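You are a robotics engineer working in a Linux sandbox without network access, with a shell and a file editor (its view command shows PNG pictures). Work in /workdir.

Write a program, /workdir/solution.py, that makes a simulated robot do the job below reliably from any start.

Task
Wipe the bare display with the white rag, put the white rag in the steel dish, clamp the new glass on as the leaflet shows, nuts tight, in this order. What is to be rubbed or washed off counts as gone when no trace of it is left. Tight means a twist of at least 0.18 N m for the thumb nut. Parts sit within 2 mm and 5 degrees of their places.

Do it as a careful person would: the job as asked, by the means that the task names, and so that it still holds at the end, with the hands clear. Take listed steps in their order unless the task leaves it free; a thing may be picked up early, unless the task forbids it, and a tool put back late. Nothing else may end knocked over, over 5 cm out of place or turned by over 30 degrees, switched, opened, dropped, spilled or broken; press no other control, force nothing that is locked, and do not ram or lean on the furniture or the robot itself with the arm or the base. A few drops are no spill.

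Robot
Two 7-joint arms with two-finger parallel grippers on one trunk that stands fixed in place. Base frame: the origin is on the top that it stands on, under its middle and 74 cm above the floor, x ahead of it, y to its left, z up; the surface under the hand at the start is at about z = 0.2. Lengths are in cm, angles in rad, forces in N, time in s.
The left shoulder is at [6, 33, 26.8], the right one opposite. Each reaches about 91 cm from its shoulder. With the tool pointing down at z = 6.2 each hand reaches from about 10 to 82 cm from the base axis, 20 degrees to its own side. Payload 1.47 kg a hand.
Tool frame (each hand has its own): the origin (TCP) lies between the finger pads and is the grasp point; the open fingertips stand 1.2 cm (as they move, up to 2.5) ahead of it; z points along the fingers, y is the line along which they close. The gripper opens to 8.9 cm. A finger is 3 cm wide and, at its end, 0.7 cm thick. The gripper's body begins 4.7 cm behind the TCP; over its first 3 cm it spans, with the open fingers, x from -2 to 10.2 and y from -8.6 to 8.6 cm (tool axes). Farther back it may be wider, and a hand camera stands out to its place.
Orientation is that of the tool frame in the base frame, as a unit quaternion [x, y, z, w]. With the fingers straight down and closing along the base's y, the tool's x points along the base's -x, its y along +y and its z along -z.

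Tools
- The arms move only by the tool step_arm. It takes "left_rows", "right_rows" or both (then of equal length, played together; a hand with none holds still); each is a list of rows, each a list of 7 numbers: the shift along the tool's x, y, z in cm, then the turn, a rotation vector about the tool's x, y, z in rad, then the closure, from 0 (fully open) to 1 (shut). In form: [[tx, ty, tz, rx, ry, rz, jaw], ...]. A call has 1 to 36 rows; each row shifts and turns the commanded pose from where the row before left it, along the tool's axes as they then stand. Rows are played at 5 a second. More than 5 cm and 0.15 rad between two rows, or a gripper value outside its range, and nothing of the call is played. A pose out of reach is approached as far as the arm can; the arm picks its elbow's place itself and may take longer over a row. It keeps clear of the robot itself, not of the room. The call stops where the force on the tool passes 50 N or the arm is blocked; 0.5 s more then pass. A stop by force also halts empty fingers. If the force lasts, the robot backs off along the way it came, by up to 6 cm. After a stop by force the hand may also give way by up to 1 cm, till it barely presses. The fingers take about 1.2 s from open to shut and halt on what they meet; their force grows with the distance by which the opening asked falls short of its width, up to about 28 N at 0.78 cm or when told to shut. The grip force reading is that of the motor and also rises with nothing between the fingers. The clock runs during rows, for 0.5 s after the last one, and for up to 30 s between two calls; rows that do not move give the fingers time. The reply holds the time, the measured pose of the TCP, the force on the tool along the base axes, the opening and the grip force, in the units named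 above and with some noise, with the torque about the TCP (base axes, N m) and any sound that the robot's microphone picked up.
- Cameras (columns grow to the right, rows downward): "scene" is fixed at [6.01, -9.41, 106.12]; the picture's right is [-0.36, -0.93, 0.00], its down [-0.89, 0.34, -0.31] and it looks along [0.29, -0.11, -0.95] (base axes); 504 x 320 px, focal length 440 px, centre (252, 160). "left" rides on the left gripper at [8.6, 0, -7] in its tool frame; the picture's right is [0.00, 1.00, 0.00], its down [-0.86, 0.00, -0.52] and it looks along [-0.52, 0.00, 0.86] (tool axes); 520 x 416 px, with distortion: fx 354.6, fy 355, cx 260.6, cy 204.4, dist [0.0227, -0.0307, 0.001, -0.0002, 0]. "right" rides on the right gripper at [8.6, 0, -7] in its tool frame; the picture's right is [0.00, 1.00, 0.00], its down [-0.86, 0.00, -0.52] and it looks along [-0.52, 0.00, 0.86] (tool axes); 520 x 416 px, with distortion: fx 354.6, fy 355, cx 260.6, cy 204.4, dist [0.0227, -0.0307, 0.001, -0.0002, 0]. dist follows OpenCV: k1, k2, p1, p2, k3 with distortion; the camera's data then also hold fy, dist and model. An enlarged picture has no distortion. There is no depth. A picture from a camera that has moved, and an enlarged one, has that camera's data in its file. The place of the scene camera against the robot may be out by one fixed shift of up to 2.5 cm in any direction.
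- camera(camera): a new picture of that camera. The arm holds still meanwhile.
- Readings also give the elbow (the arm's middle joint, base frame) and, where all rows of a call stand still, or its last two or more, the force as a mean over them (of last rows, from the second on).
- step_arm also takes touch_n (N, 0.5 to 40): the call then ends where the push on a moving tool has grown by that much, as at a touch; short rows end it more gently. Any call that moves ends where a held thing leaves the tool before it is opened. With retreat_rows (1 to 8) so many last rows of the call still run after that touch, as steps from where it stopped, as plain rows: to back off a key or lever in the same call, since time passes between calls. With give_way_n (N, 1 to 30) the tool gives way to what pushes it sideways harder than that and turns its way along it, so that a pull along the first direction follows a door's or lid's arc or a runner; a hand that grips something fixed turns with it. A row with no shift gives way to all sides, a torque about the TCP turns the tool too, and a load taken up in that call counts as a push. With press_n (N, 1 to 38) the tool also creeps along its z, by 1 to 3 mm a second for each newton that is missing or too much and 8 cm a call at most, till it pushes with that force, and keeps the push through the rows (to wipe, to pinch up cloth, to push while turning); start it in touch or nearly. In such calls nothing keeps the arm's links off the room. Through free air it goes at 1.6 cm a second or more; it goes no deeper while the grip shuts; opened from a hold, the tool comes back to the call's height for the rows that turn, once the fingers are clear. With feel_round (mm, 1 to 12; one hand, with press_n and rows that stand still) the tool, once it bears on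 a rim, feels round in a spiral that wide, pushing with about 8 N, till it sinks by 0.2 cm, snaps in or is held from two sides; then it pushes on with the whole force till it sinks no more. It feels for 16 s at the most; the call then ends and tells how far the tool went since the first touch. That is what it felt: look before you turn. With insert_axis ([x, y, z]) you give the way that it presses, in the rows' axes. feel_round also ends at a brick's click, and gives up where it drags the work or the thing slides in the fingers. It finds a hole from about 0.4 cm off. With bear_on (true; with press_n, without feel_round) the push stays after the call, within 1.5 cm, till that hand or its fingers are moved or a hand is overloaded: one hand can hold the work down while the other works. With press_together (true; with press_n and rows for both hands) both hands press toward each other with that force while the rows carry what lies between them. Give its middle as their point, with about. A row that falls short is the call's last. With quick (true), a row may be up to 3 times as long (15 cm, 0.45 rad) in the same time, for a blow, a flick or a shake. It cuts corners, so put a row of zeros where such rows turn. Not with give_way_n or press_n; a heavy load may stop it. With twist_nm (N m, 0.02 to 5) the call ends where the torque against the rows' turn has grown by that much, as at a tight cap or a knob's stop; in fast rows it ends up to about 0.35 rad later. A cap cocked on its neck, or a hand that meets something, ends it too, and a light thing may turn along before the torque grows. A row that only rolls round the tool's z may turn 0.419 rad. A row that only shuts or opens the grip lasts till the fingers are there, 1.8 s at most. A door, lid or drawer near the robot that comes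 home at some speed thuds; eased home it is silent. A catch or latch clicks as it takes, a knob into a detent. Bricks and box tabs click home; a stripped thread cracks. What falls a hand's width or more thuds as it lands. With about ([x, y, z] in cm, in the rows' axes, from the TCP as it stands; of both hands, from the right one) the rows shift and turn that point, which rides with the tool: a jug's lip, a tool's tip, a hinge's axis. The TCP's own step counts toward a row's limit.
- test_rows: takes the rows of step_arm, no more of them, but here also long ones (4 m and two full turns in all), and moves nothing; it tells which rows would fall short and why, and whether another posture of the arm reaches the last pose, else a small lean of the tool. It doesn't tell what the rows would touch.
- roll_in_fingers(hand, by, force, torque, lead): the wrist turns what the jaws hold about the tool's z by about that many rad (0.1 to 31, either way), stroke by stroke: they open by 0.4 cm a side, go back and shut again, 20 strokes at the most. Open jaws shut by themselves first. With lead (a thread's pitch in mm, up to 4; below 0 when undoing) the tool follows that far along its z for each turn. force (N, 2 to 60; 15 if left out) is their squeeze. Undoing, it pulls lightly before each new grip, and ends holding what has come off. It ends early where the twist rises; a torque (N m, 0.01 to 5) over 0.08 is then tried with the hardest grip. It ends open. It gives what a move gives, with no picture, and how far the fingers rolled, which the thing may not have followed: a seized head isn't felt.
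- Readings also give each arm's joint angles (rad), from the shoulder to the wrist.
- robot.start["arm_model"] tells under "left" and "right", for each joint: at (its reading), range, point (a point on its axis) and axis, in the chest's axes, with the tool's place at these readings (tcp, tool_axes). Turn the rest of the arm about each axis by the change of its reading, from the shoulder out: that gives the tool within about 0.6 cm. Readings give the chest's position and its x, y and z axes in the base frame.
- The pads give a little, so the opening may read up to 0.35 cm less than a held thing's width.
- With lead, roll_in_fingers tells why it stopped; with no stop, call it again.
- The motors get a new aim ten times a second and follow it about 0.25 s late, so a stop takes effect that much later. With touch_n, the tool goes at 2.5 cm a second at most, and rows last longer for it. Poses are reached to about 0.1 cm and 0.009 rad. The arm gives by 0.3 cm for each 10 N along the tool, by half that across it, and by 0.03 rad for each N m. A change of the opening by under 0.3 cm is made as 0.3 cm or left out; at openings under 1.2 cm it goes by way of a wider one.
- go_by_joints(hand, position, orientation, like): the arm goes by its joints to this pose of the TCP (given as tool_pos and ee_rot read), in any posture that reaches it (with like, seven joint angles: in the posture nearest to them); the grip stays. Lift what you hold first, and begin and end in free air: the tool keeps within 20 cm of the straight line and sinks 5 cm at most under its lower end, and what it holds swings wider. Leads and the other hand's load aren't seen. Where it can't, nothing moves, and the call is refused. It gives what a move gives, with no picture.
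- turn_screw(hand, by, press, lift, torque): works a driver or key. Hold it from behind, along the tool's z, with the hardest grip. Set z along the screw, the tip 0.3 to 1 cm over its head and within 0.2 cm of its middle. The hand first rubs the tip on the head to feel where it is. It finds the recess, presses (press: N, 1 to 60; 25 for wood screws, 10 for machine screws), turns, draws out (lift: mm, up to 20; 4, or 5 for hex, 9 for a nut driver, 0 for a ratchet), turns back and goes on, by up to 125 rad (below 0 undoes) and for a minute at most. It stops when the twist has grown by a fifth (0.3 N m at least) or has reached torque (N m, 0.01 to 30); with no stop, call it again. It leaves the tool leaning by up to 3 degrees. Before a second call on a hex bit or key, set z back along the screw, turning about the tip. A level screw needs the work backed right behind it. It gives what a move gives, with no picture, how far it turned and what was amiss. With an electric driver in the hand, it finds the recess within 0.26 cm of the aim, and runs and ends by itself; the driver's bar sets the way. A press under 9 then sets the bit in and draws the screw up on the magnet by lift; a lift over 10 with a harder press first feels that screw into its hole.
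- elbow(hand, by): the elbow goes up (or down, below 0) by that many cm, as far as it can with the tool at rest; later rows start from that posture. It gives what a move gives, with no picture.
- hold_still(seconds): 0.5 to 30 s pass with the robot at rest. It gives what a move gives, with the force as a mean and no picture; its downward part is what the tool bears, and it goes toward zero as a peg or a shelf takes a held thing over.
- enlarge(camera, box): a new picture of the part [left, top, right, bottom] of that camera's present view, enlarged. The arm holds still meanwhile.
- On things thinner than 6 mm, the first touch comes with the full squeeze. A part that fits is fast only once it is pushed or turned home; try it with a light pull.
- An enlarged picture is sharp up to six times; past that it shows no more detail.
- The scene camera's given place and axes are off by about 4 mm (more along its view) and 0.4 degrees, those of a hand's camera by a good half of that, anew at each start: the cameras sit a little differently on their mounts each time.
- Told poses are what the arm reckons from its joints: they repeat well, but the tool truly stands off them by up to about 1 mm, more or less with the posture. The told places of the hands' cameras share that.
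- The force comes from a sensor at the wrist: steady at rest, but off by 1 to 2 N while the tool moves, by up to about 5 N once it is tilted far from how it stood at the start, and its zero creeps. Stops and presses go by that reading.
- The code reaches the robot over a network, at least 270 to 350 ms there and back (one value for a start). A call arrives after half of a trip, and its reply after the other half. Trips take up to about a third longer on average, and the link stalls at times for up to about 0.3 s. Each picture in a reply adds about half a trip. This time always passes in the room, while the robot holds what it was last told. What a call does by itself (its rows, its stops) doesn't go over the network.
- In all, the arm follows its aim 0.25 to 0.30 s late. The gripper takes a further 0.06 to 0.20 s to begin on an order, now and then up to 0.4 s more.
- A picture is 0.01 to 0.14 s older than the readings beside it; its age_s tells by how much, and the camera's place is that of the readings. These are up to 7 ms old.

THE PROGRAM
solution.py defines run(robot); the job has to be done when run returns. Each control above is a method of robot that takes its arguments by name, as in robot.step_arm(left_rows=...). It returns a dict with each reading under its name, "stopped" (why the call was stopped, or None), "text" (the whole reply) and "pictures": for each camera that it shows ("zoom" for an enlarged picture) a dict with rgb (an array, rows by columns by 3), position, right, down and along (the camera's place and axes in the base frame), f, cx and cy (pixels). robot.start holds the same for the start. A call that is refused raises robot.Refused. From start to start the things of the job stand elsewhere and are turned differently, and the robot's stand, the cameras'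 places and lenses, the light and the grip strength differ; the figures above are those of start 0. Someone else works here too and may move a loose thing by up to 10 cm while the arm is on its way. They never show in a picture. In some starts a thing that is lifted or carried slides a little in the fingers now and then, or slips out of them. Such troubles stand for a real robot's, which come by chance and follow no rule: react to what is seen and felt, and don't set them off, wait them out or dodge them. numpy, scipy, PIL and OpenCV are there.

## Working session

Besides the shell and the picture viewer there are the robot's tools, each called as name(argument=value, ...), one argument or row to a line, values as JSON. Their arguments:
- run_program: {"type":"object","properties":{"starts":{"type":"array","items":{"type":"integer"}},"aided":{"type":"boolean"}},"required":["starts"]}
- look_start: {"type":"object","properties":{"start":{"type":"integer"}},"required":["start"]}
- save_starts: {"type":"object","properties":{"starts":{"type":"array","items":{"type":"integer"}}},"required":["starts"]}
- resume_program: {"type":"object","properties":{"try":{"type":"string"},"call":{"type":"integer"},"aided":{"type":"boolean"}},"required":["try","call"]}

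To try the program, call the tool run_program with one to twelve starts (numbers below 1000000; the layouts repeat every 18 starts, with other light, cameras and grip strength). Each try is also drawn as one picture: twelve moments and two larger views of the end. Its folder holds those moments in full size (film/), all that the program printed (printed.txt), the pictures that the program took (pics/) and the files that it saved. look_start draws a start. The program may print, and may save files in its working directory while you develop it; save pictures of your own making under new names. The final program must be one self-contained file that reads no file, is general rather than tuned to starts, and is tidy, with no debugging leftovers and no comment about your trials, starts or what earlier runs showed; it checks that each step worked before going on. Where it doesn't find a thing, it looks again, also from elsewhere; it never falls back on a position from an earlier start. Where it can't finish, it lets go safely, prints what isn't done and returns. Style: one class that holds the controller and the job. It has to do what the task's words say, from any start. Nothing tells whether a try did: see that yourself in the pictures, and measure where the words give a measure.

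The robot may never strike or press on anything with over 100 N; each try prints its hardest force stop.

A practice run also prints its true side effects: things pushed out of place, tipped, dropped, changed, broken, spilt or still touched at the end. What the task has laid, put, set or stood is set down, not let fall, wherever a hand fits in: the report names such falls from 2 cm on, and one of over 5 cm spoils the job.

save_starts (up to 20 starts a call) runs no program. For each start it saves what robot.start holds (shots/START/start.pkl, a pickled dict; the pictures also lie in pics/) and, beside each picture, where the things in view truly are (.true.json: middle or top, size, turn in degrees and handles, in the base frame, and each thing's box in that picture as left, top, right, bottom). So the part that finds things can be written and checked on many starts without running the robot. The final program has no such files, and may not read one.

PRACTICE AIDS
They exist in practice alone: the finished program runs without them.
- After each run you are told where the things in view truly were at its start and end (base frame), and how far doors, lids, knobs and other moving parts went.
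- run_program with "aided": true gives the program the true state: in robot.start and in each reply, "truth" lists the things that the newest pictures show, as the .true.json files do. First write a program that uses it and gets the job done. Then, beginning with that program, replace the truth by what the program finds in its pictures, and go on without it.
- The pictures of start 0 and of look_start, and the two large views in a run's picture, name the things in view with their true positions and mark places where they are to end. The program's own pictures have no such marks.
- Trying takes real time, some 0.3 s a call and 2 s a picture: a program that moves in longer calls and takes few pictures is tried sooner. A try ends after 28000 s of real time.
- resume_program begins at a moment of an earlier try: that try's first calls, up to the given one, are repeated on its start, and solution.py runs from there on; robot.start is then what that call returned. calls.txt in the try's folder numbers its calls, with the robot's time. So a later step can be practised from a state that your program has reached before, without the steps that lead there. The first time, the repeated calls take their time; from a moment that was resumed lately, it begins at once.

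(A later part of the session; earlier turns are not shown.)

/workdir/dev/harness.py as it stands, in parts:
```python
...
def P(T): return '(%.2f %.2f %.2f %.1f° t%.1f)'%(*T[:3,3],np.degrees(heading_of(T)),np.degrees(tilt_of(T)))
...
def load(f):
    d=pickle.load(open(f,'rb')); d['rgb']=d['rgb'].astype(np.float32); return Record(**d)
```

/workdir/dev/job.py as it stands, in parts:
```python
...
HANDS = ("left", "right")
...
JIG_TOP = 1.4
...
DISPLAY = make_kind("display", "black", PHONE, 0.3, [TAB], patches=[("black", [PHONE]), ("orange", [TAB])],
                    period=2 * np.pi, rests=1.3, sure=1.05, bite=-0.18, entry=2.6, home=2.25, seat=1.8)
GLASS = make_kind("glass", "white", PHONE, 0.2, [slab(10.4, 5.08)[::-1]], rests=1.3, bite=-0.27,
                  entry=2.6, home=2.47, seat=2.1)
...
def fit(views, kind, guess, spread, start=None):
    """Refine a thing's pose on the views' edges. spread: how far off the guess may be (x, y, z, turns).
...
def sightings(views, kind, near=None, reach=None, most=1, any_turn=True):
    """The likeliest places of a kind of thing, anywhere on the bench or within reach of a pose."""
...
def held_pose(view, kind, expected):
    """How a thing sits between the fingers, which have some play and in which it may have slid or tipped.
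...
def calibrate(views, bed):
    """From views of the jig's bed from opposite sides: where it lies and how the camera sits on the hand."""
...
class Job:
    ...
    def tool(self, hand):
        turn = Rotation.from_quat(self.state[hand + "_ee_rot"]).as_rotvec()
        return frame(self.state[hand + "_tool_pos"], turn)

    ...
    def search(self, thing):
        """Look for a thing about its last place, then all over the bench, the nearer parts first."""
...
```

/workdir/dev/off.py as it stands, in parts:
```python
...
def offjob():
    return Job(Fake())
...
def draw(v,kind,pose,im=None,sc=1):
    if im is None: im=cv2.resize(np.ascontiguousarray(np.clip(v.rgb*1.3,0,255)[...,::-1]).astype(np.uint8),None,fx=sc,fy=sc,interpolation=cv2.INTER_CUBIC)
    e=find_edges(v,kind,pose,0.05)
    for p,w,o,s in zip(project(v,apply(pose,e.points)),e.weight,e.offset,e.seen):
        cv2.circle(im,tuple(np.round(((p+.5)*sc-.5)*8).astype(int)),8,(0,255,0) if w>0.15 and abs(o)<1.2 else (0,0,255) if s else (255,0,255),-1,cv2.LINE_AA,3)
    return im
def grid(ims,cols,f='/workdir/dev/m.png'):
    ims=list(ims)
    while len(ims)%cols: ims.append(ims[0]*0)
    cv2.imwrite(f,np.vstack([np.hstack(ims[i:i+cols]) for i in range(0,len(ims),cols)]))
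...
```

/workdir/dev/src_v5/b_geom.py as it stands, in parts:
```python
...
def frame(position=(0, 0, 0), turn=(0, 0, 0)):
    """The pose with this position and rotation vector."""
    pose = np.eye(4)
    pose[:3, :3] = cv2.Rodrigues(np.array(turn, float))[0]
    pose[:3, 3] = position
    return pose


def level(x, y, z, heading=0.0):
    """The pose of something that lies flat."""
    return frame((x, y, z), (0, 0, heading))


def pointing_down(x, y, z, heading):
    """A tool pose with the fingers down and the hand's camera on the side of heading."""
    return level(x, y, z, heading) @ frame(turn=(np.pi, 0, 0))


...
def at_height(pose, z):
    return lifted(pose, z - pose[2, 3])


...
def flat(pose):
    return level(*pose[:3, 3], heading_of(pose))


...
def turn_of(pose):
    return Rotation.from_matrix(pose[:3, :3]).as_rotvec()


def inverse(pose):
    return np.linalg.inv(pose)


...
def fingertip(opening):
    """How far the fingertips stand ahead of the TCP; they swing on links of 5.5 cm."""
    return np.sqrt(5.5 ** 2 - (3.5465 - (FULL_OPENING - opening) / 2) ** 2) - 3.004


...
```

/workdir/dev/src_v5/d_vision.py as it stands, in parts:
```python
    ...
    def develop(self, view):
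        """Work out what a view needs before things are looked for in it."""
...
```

View /workdir/dev/m.png

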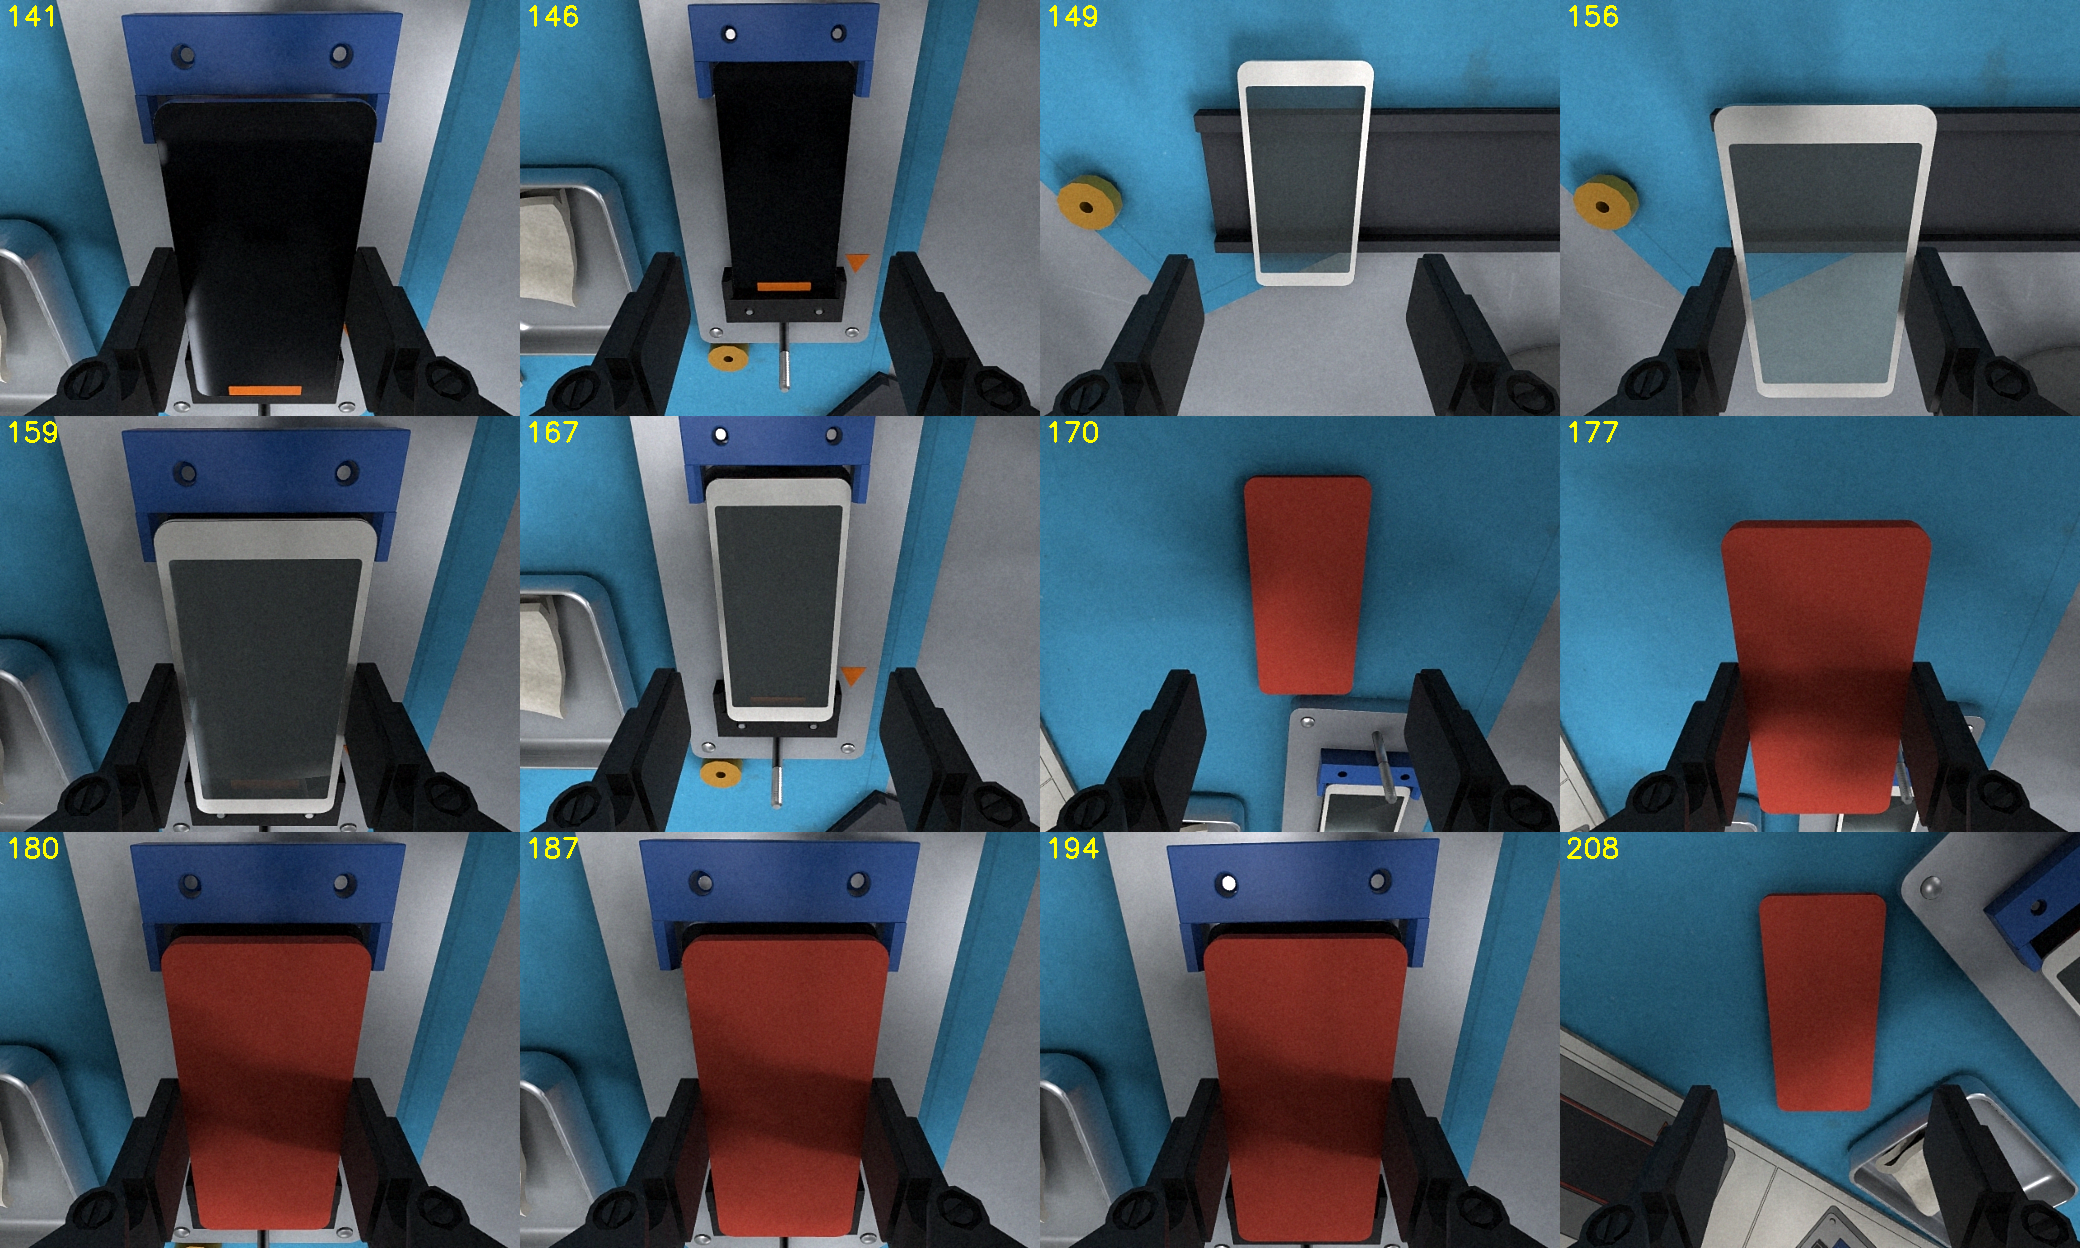

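```bash
cd /workdir; sed -n 195,215p src/d_vision.py; cat src/b_geom.py | sed -n 1,110p; cat > dev/g1.py <<'E'
from off import *
import json
_v=load(sorted(glob.glob('/workdir/runs/041_start504/v00*.pkl'))[3]); NOM=inverse(_v.tool)@_v.told
def pload(j,run,n,load=None,opening=6.0):
    f=glob.glob(f'/workdir/runs/{run}/pics/{int(n):03d}_*.png')[0]
    p=json.load(open(f[:-4]+'.json')); rgb=cv2.imread(f)[...,::-1].astype(np.float32)
    axes=np.transpose([p['right'],p['down'],p['along']]); told=frame(p['position'],Rotation.from_matrix(axes).as_rotvec())
    v=Record(hand='right' if 'right' in f else 'left',tool=told@inverse(NOM),opening=opening,told=told,focal=np.array([p['f'],p['fy']]),centre=np.array([p['cx'],p['cy']])-.5,lens=np.array(p['dist'],float),rgb=rgb)
    v.arms={h:(pointing_down(0,-200,0,0) if h=='right' else pointing_down(0,200,0,0),np.array([j.links[h].points[0]]+[(0,300,0)]*6,float)) for h in HANDS}
    j.load[v.hand]=load and Record(kind=load)
    return j.develop(v)
def setup(run,ns,xy):
    j=offjob(); vs=[pload(j,run,n,opening=8.89) for n in ns]
    pose,mount,agree=calibrate(vs,level(*xy,JIG_TOP,np.pi/2)); j.mount['right']=mount; j.jig['right']=at_height(pose,0.); print('jig',P(pose),mount[:3,3],np.degrees(turn_of(mount)),agree)
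    return j
if __name__=='__main__':
    run='042_start557'; j=setup(run,(21,23,26,28),(28,-25)); jig=j.jig['right']; ims=[]
    v=pload(j,run,149,opening=7.1); s=sightings([v],GLASS,level(25.1,6.1,1.3,np.radians(-31)),1.0,any_turn=False)[0]; print('rest',P(s.pose),s.support)
    ih=inverse(at_height(v.tool,1.3+GLASS.bite+fingertip(5.7)))@at_height(flat(s.pose),1.3); print(P(ih))
    for n in (156,159):
        v=pload(j,run,n,GLASS,5.6); h=held_pose(v,GLASS,v.tool@ih); print(n,P(v.tool),P(h.pose),P(inverse(v.tool@ih)@h.pose),h.support); ims.append(draw(v,GLASS,h.pose,sc=2)); ih=inverse(v.tool)@h.pose
    v=pload(j,run,167,None,6.7); goal=jig@level(0,0,GLASS.seat); s=fit([v],GLASS,goal,(0.3,0.3,0.2,0.03,0.03,0.03)); print(P(v.tool),P(inverse(goal)@s.pose),s.support,s.seen); ims.append(draw(v,GLASS,s.pose,sc=2))
    v=pload(j,run,146,None,6.7); goal=jig@level(0,0,DISPLAY.seat,np.pi); s=fit([v],DISPLAY,goal,(0.3,0.3,0.2,0.03,0.03,0.03)); print(P(v.tool),P(inverse(goal)@s.pose),s.support,s.seen); ims.append(draw(v,DISPLAY,s.pose,sc=2))
    grid(ims,2)
E
cd dev; python3 g1.py
```

```text
            for back, z in ((0.0, HOVER), (9.0, 17.0)):
                pose = at_height(flat(bed.pose), z) @ pointing_down(0, 0, 0, turn) @ frame((back, 0, 0))
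                if self.room_at(arm, pose, self.width(hand)) > 0:
                    self.go(arm, pose)
                    views.append(self.look(hand))
        if len(views) < 3:
            raise RuntimeError(f"the {hand} arm cannot look at the jig")
        pose, mount, agreement = calibrate(views, at_height(flat(bed.pose), BED.rests))
        if agreement < 0.6:
            self.search(bed)
            raise RuntimeError("the jig could not be measured")
        mark = [sum(sample(view.colours["orange"], project(view, apply(pose, side * JIG_MARK))).sum()
                    for view in views) for side in (1, -1)]
        bed.pose = pose @ level(0, 0, 0, 0.0 if mark[0] > mark[1] else np.pi)
        self.jig[hand], self.mount[hand] = at_height(bed.pose, 0.0), mount
        for view in self.overview:
            view.camera = mounted(view, self.mount[view.hand])
        self.mat = mat_in(self.overview)


def wrap(angle):
    return (angle + np.pi) % (2 * np.pi) - np.pi


def frame(position=(0, 0, 0), turn=(0, 0, 0)):
    """The pose with this position and rotation vector."""
    pose = np.eye(4)
    pose[:3, :3] = cv2.Rodrigues(np.array(turn, float))[0]
    pose[:3, 3] = position
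    return pose


def level(x, y, z, heading=0.0):
    """The pose of something that lies flat."""
    return frame((x, y, z), (0, 0, heading))


def pointing_down(x, y, z, heading):
    """A tool pose with the fingers down and the hand's camera on the side of heading."""
    return level(x, y, z, heading) @ frame(turn=(np.pi, 0, 0))


def lifted(pose, by):
    return frame((0, 0, by)) @ pose


def at_height(pose, z):
    return lifted(pose, z - pose[2, 3])


def heading_of(pose):
    return float(np.arctan2(pose[1, 0], pose[0, 0]))


def flat(pose):
    return level(*pose[:3, 3], heading_of(pose))


def tilt_of(pose):
    return float(np.arccos(min(1.0, abs(pose[2, 2]))))


def turn_of(pose):
    return Rotation.from_matrix(pose[:3, :3]).as_rotvec()


def inverse(pose):
    return np.linalg.inv(pose)


def apply(pose, points):
    return np.asarray(points, float) @ pose[:3, :3].T + pose[:3, 3]


def apart(a, b):
    """The level distance between two poses."""
    return float(np.hypot(*(a[:2, 3] - b[:2, 3])))


def distance_to(outline, points):
    """How far level points lie outside an outline; below zero within it."""
    corners = np.reshape(outline, (-1, 2))
    sides = np.roll(corners, -1, 0) - corners
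    ways = points[..., None, :] - corners
    share = np.clip((ways * sides).sum(-1) / np.maximum((sides ** 2).sum(-1), 1e-9), 0, 1)
    distance = np.linalg.norm(ways - share[..., None] * sides, axis=-1).min(-1)
    crosses = (ways[..., 1] < 0) != (ways[..., 1] < sides[:, 1])
    ahead = (ways[..., 0] * sides[:, 1] < ways[..., 1] * sides[:, 0]) == (sides[:, 1] > 0)
    return np.where((crosses & ahead).sum(-1) % 2, -distance, distance)


def fingertip(opening):
    """How far the fingertips stand ahead of the TCP; they swing on links of 5.5 cm."""
    return np.sqrt(5.5 ** 2 - (3.5465 - (FULL_OPENING - opening) / 2) ** 2) - 3.004


def mounted(view, mount):
    """The camera's true pose, given how it sits off its told place on the tool."""
    return view.tool @ mount @ inverse(view.tool) @ view.told


def project(view, points, camera=None):
    """The pixels at which points of the base frame are seen."""
    seen = apply(inverse(view.camera if camera is None else camera), points)
    depth = np.maximum(seen[..., 2], 0.1)
    x, y = seen[..., 0] / depth, seen[..., 1] / depth
    k1, k2, p1, p2, k3 = view.lens
    r = np.minimum(x * x + y * y, 1.2)
    scale = 1 + r * (k1 + r * (k2 + r * k3))
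    bent = [x * scale + 2 * p1 * x * y + p2 * (r + 2 * x * x), y * scale + p1 * (r + 2 * y * y) + 2 * p2 * x * y]
    return np.stack(bent, -1) * view.focal + view.centre
jig (27.93 -24.99 1.40 90.2° t0.0) [ 0.09 -0.17 -0.08] [0.08 0.05 0.06] 0.9625
rest (25.04 6.14 1.32 -30.6° t0.2) 1.0
(-0.09 0.07 1.87 -0.3° t0.3)
156 (25.01 6.02 9.82 -30.9° t0.3) (24.97 6.03 7.94 -30.6° t0.3) (0.06 0.07 -0.01 0.1° t0.3) 0.9367816091954023
159 (27.97 -25.15 4.92 -90.1° t0.2) (27.98 -25.14 3.04 -89.8° t0.3) (0.02 0.00 0.00 -0.0° t0.1) 1.0
(27.55 -24.50 9.58 -89.8° t0.3) (-0.03 0.08 0.01 -0.3° t0.7) 0.6149425287356322 1.0
(27.97 -25.12 9.90 -90.2° t0.5) (0.05 0.01 -0.00 -0.0° t0.3) 0.8103448275862069 1.0
```

View /workdir/dev/m.png

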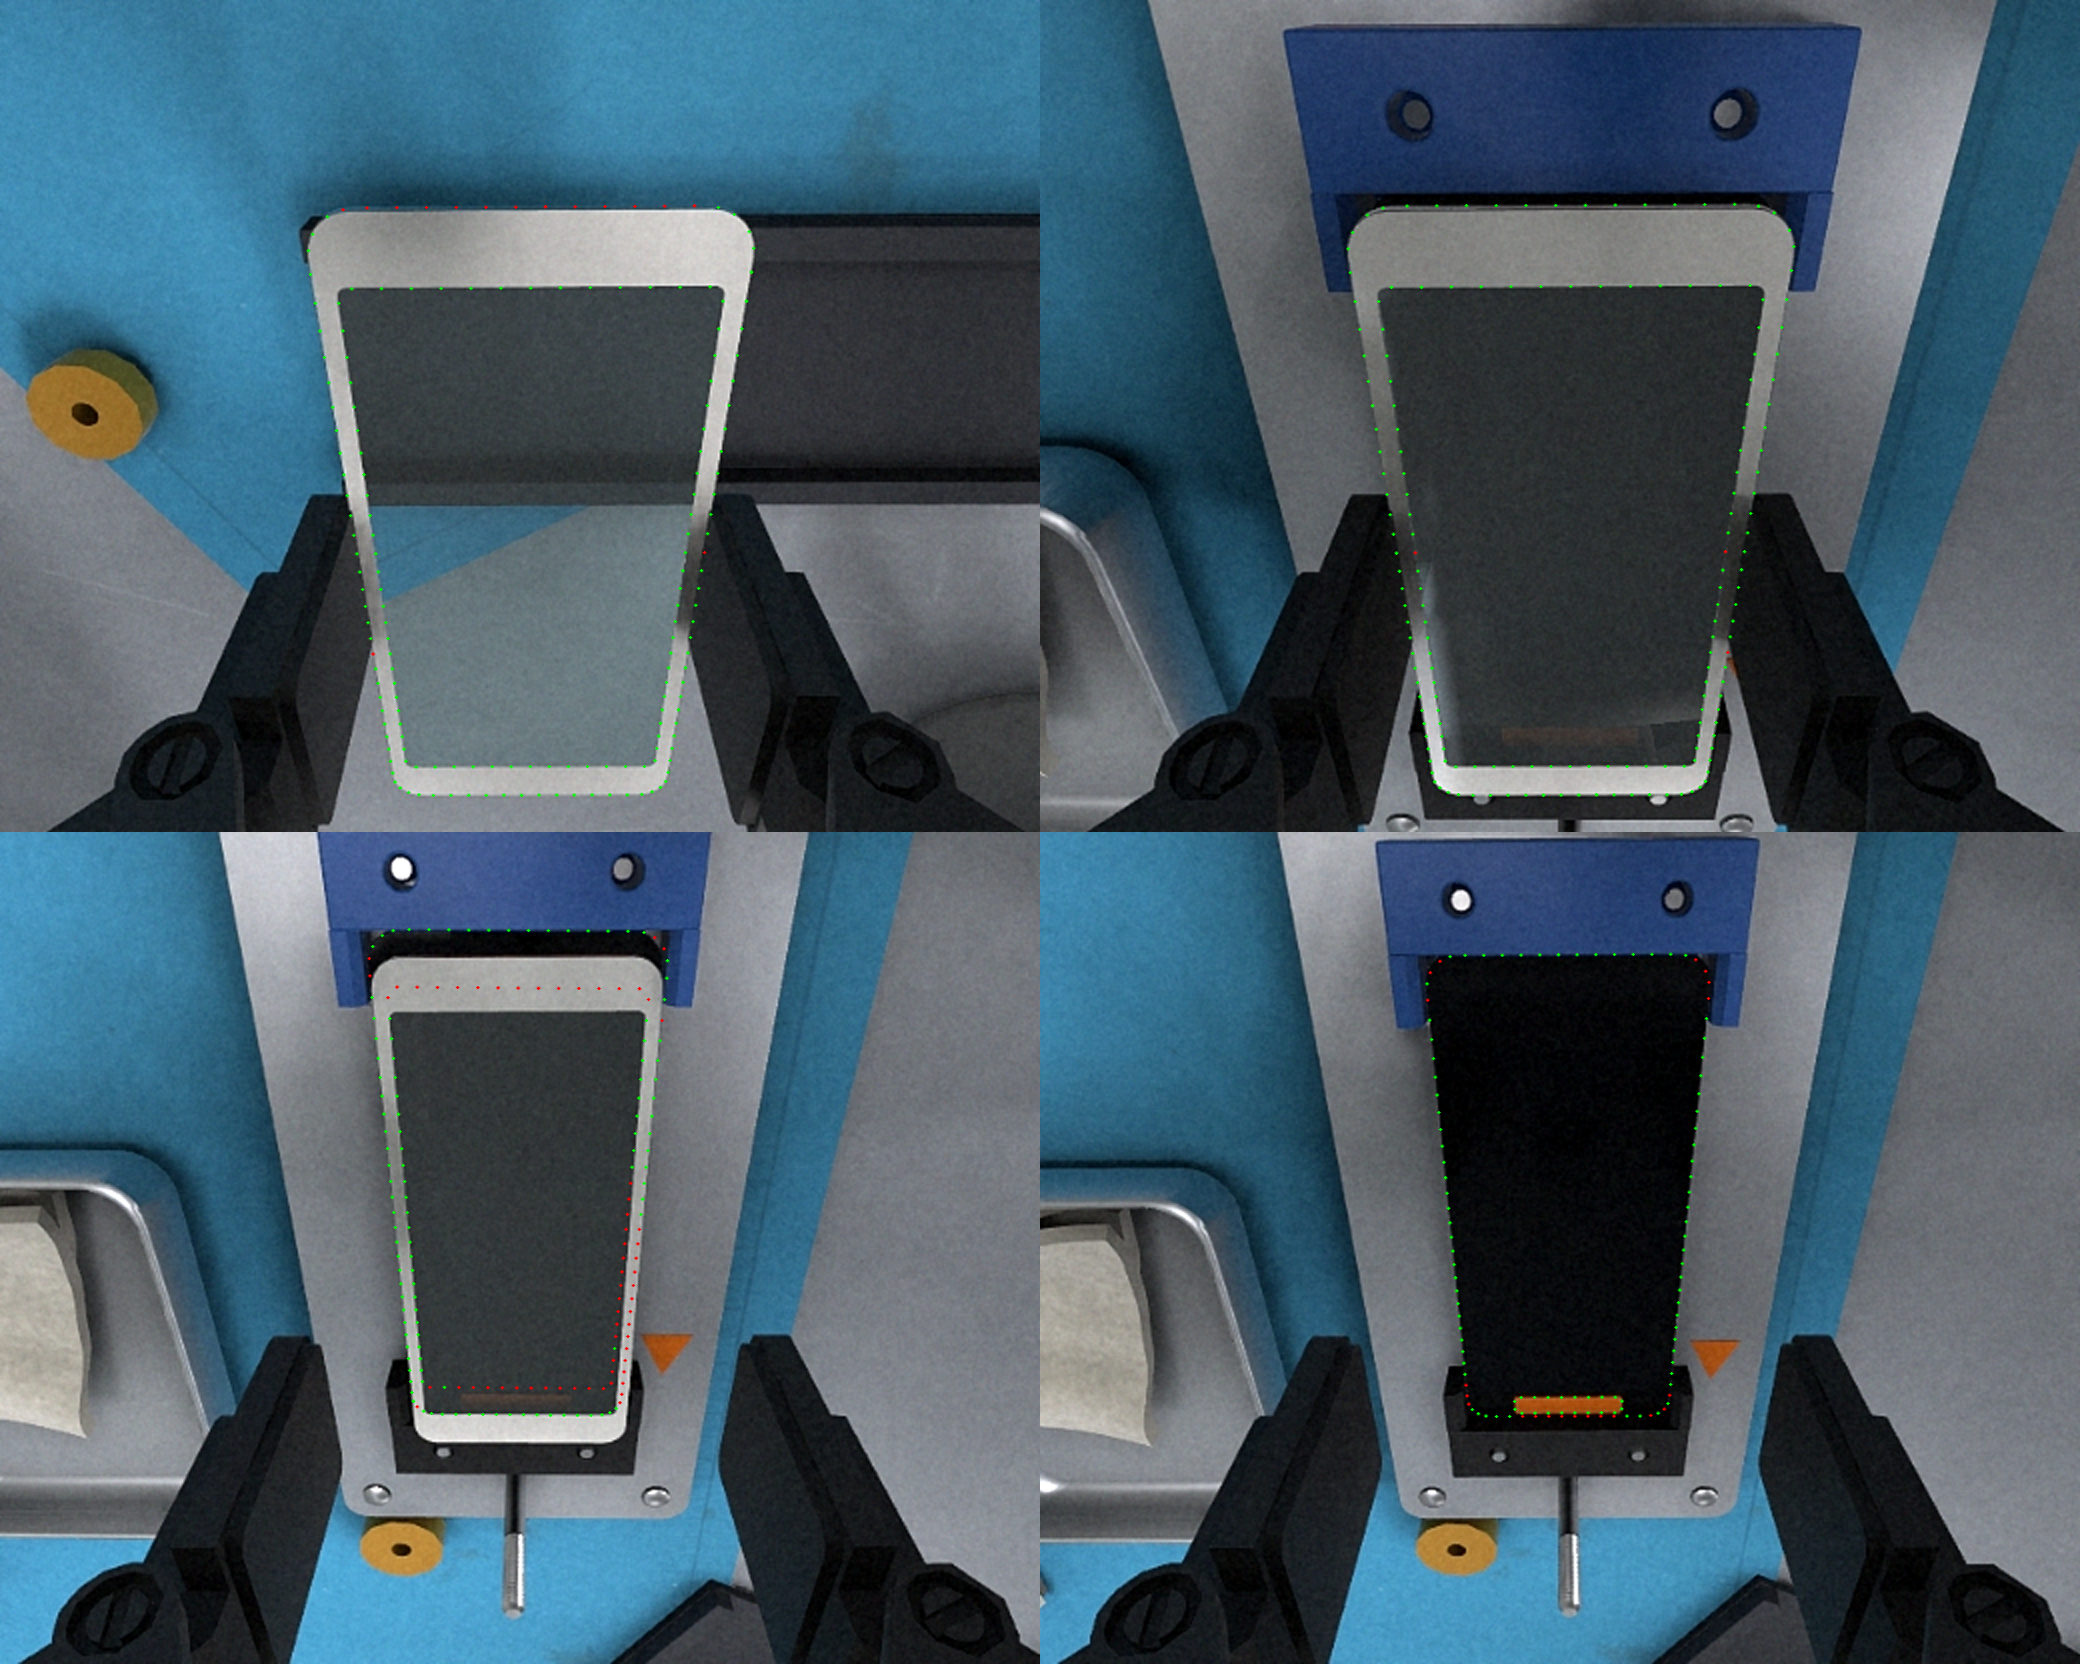

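```bash
cd /workdir; cat > dev/s1.py <<'E'
import glob,re,collections,numpy as np
S=collections.defaultdict(list); F=collections.defaultdict(list); N=collections.Counter()
for f in sorted(glob.glob('/workdir/runs/0[23][0-9]*/log.txt')):
    if int(f.split('/')[-2][:3])<22: continue
    kind=None
    for l in open(f):
        m=re.search(r'== (\w+) ?(\w*)',l)
        if m: kind=m.group(2) if m.group(1)=='place_on_jig' else m.group(1)
        m=re.search(r'sits (\d+) (\w+) \((.*?)\) ([\d.]+)/([\d.]+)(.*)',l)
        if m: S[kind].append((float(m.group(4)),m.group(2),f.split('/')[-2],m.group(1),m.group(3),m.group(6))); N[kind]+=1
        if 'FELT' in l: F[kind].append((f.split('/')[-2],l.strip()[:260]))
for k,v in S.items():
    ok=sorted(x for x in v if x[1]=='True'); print(k,len(v),'felt',len(F[k]),'ok',len(ok),np.percentile([x[0] for x in ok],[0,2,10,50,90]).round(2))
    for x in ok[:4]: print('    ',x)
for k in ('guide','display','glass','pad','plate'):
    print(k)
    for x in F[k][:8]: print('   ',x)
E
python3 dev/s1.py
```

```text
guide 84 felt 23 ok 84 [0.87 0.88 0.91 0.95 0.99]
     (0.87, 'True', '022_start118', '34', '-0.01 -0.04 0.00 0.1° t0.3', ' TRUE [28.0, -26.6] [1.4, 2.6] y-90.0 t0')
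     (0.88, 'True', '022_start112', '26', '0.04 0.05 0.04 0.0° t0.3', ' TRUE [28.0, -31.5] [1.4, 2.6] y-90.0 t0')
     (0.88, 'True', '036_start453', '87', '0.01 0.03 -0.01 0.5° t0.4', ' TRUE [27.9, -26.6] [1.4, 2.6] y-89.0 t0')
     (0.89, 'True', '036_start448', '45', '-0.00 -0.00 0.02 0.3° t0.5', ' TRUE [27.9, -21.6] [1.4, 2.6] y-90.0 t0')
display 81 felt 29 ok 81 [0.63 0.68 0.78 0.82 0.88]
     (0.63, 'True', '026_start311', '23', '-0.06 0.02 0.01 -0.5° t1.3', ' TRUE [28.0, -20.1] [1.8, 2.9] y-90.0 t4')
     (0.66, 'True', '026_start313', '48', '0.20 -0.03 0.04 -0.1° t1.4', ' TRUE [27.9, -15.4] [1.8, 2.9] y-91.0 t4')
     (0.7, 'True', '036_start451', '44', '0.00 0.01 -0.05 0.9° t0.5', ' TRUE [28.1, -20.0] [1.6, 3.8] y-89.0 t19')
     (0.75, 'True', '024_start133', '32', '0.07 0.01 -0.05 0.1° t0.4', ' TRUE [28.0, -15.0] [1.8, 2.1] y-90.0 t0')
glass 78 felt 15 ok 75 [0.91 0.91 0.93 0.99 1.  ]
     (0.91, 'True', '028_start421', '55', '0.02 0.06 -0.32 -0.6° t0.1', ' TRUE [27.9, -15.0] [1.8, 2.0] y89.0 t0')
     (0.91, 'True', '028_start429', '43', '-0.04 -0.02 -0.02 0.0° t0.5', ' TRUE [28.0, -20.1] [2.1, 2.3] y-90.0 t0')
     (0.92, 'True', '022_start122', '41', '-0.05 -0.03 -0.03 0.3° t0.1', ' TRUE [23.0, -15.1] [2.1, 2.3] y90.0 t0')
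     (0.92, 'True', '024_start151', '35', '-0.03 0.02 -0.04 -0.1° t0.0', ' TRUE [28.0, -15.1] [2.1, 2.3] y90.0 t0')
pad 79 felt 2 ok 77 [0.72 0.83 0.91 0.97 0.99]
     (0.72, 'True', '038_start465', '64', '0.04 -0.08 -0.33 -0.0° t0.8', ' TRUE [28.1, -20.0] [1.8, 2.5] y90.0 t0')
     (0.76, 'True', '038_start469', '40', '0.03 0.03 0.17 -0.6° t2.1', ' TRUE [28.0, -20.7] [2.2, 3.5] y-90.0 t3')
     (0.9, 'True', '024_start151', '39', '0.07 -0.06 -0.09 -0.4° t0.5', ' TRUE [28.0, -15.0] [2.3, 3.0] y-90.0 t0')
     (0.9, 'True', '028_start431', '44', '0.07 -0.10 -0.11 -0.1° t0.6', ' TRUE [28.1, -25.1] [2.2, 3.0] y-90.0 t0')
plate 76 felt 27 ok 73 [0.58 0.65 0.74 0.83 0.9 ]
     (0.58, 'True', '028_start428', '52', '0.16 -0.00 0.15 0.4° t1.1', ' TRUE [23.0, -15.0] [2.7, 4.5] y-90.0 t2')
     (0.63, 'True', '036_start450', '98', '0.10 -0.00 -0.04 0.1° t0.1', ' TRUE [28.0, -25.1] [2.9, 3.7] y90.0 t0')
     (0.67, 'True', '038_start466', '60', '0.07 -0.04 -0.02 -0.1° t0.3', ' TRUE [28.0, -15.0] [2.9, 3.7] y-90.0 t0')
     (0.68, 'True', '038_start469', '44', '0.21 0.05 0.15 -0.0° t0.9', ' TRUE [28.0, -20.0] [2.7, 4.4] y-90.0 t3')
washer 162 felt 22 ok 139 [0.5  0.75 0.81 0.88 0.92]
     (0.5, 'True', '039_start468', '28', '0.02 -0.05 0.00 0.0° t0.2', ' TRUE [28.0, -15.4] [1.4, 1.9] y-67.0 t0')
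     (0.52, 'True', '028_start421', '79', '-0.10 0.03 -0.01 -0.0° t0.2', ' TRUE [28.0, -24.5] [3.4, 3.9] y22.0 t0')
     (0.73, 'True', '028_start422', '56', '-0.01 -0.05 0.08 -0.0° t0.2', ' TRUE [28.0, -29.7] [3.7, 4.2] y19.0 t0')
     (0.75, 'True', '036_start451', '64', '0.03 -0.00 0.15 -0.0° t0.3', ' TRUE [28.0, -10.5] [3.7, 4.2] y175.0 t0')
nut 166 felt 31 ok 158 [0.77 0.83 0.91 0.98 1.  ]
     (0.77, 'True', '027_start402', '62', '-0.00 0.01 0.13 0.0° t0.3', ' TRUE [23.0, -34.6] [4.8, 6.2] y0.0 t0')
     (0.79, 'True', '028_start424', '118', '-0.04 -0.01 0.13 -0.0° t0.2', ' TRUE [28.0, -10.4] [4.8, 6.2] y-158.0 t0')
     (0.81, 'True', '028_start420', '69', '-0.00 -0.01 0.13 0.0° t0.2', ' TRUE [23.0, -34.6] [4.8, 6.2] y-179.0 t0')
     (0.83, 'True', '024_start128', '62', '0.01 -0.02 0.12 0.0° t0.1', ' TRUE [28.0, -10.4] [4.8, 6.2] y11.0 t0')
secure_nut 112 felt 0 ok 112 [0.75 0.75 0.83 0.92 0.98]
     (0.75, 'True', '027_start402', '68', '0.01 -0.01 0.13 -0.0° t0.2', ' TRUE [23.0, -15.4] [4.2, 5.6] y-111.0 t0')
     (0.75, 'True', '027_start404', '62', '-0.03 0.01 0.08 -0.0° t0.1', ' TRUE [28.0, -10.4] [4.2, 5.6] y-58.0 t0')
     (0.75, 'True', '027_start411', '102', '0.04 -0.00 0.13 -0.0° t0.2', ' TRUE [28.0, -10.4] [4.2, 5.6] y19.0 t0')
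     (0.77, 'True', '024_start128', '63', '-0.08 0.05 0.14 -0.0° t0.5', ' TRUE [28.0, -29.6] [4.3, 5.7] y-137.0 t0')
guide
    ('022_start112', "[ 235.6|  760]    FELT {'the right tool went since the first touch': [-0.03, 0.12, -0.79]}")
    ('022_start117', "[ 355.8| 1498]    FELT {'the right tool went since the first touch': [-0.09, -0.01, 0.0]}")
    ('022_start119', "[ 325.1| 1275]    FELT {'the right tool went since the first touch': [-0.02, -0.08, -0.04]}")
    ('022_start122', "[ 335.3| 1288]    FELT {'the right tool went since the first touch': [-0.06, -0.07, -0.17]}")
    ('024_start142', "[ 261.4|  928]    FELT {'the right tool went since the first touch': [-0.02, 0.11, -0.8]}")
    ('024_start177', "[ 253.8|  939]    FELT {'the right tool went since the first touch': [-0.25, -0.03, -0.81]}")
    ('026_start306', "[ 137.9|  223]    FELT {'the right tool went since the first touch': [-0.07, -0.02, -0.06]}")
    ('027_start400', "[ 334.9| 1604]    FELT {'the right tool went since the first touch': [-0.18, 0.04, -0.8]}")
display
    ('022_start112', "[ 265.2|  805]    FELT {'the right tool went since the first touch': [0.03, 0.0, -0.68]}")
    ('022_start119', "[ 361.0| 1322]    FELT {'the right tool went since the first touch': [0.09, 0.07, -0.73]}")
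    ('022_start121', "[ 362.1| 1330]    FELT {'the right tool went since the first touch': [0.02, 0.09, -0.17]}")
    ('024_start128', "[ 303.0|  962]    FELT {'the right tool went since the first touch': [0.04, -0.13, 0.01]}")
    ('024_start131', "[ 271.6|  892]    FELT {'the right tool went since the first touch': [-0.31, 0.1, -0.81]}")
    ('024_start134', "[ 278.6|  903]    FELT {'the right tool went since the first touch': [-0.01, -0.1, 0.01]}")
    ('024_start141', "[ 288.7|  923]    FELT {'the right tool went since the first touch': [0.07, 0.06, -0.56]}")
    ('024_start159', "[ 280.3|  914]    FELT {'the right tool went since the first touch': [-0.01, 0.13, 0.01]}")
glass
    ('022_start111', "[ 389.5| 1451]    FELT {'the right tool went since the first touch': [-0.1, 0.03, -0.06]}")
    ('022_start117', "[ 421.1| 1587]    FELT {'the right tool went since the first touch': [-0.35, -0.13, -0.32]}")
    ('022_start124', "[ 375.8| 1362]    FELT {'the left tool went since the first touch': [0.01, -0.07, -0.19]}")
    ('024_start132', "[ 326.4|  958]    FELT {'the left tool went since the first touch': [-0.16, 0.04, -0.2]}")
    ('024_start151', "[ 311.0| 1017]    FELT {'the right tool went since the first touch': [-0.18, -0.18, -0.22]}")
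    ('026_start304', "[ 214.2|  338]    FELT {'the left tool went since the first touch': [-0.08, 0.01, -0.13]}")
    ('026_start313', "[ 469.0|  740]    FELT {'the left tool went since the first touch': [-0.11, 0.02, -0.22]}")
    ('027_start401', "[ 323.1| 1028]    FELT {'the right tool went since the first touch': [-0.02, -0.13, -0.04]}")
pad
    ('026_start309', "[ 312.9|  444]    FELT {'the right tool went since the first touch': [0.33, 0.48, -0.2]}")
    ('038_start469', "[ 446.9|  609]    FELT {'the right tool went since the first touch': [-0.13, -0.79, -0.06]}")
plate
    ('022_start125', "[ 433.2| 1398]    FELT {'the right tool went since the first touch': [0.02, 0.01, -0.66]}")
    ('024_start128', "[ 394.1| 1116]    FELT {'the right tool went since the first touch': [-0.06, 0.01, -0.64]}")
    ('024_start133', "[ 369.2| 1123]    FELT {'the right tool went since the first touch': [-0.04, -0.16, -0.12]}")
    ('024_start138', "[ 358.3| 1039]    FELT {'the right tool went since the first touch': [-0.1, -0.17, -0.68]}")
    ('024_start141', "[ 378.1| 1071]    FELT {'the right tool went since the first touch': [-0.12, 0.1, -0.68]}")
    ('024_start145', "[ 370.7| 1134]    FELT {'the right tool went since the first touch': [-0.03, -0.14, -0.77]}")
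    ('024_start151', "[ 373.0| 1132]    FELT {'the right tool went since the first touch': [-0.07, -0.08, -0.73]}")
    ('026_start304', "[ 301.6|  452]    FELT {'the right tool went since the first touch': [-0.05, 0.0, -0.51]}")
```

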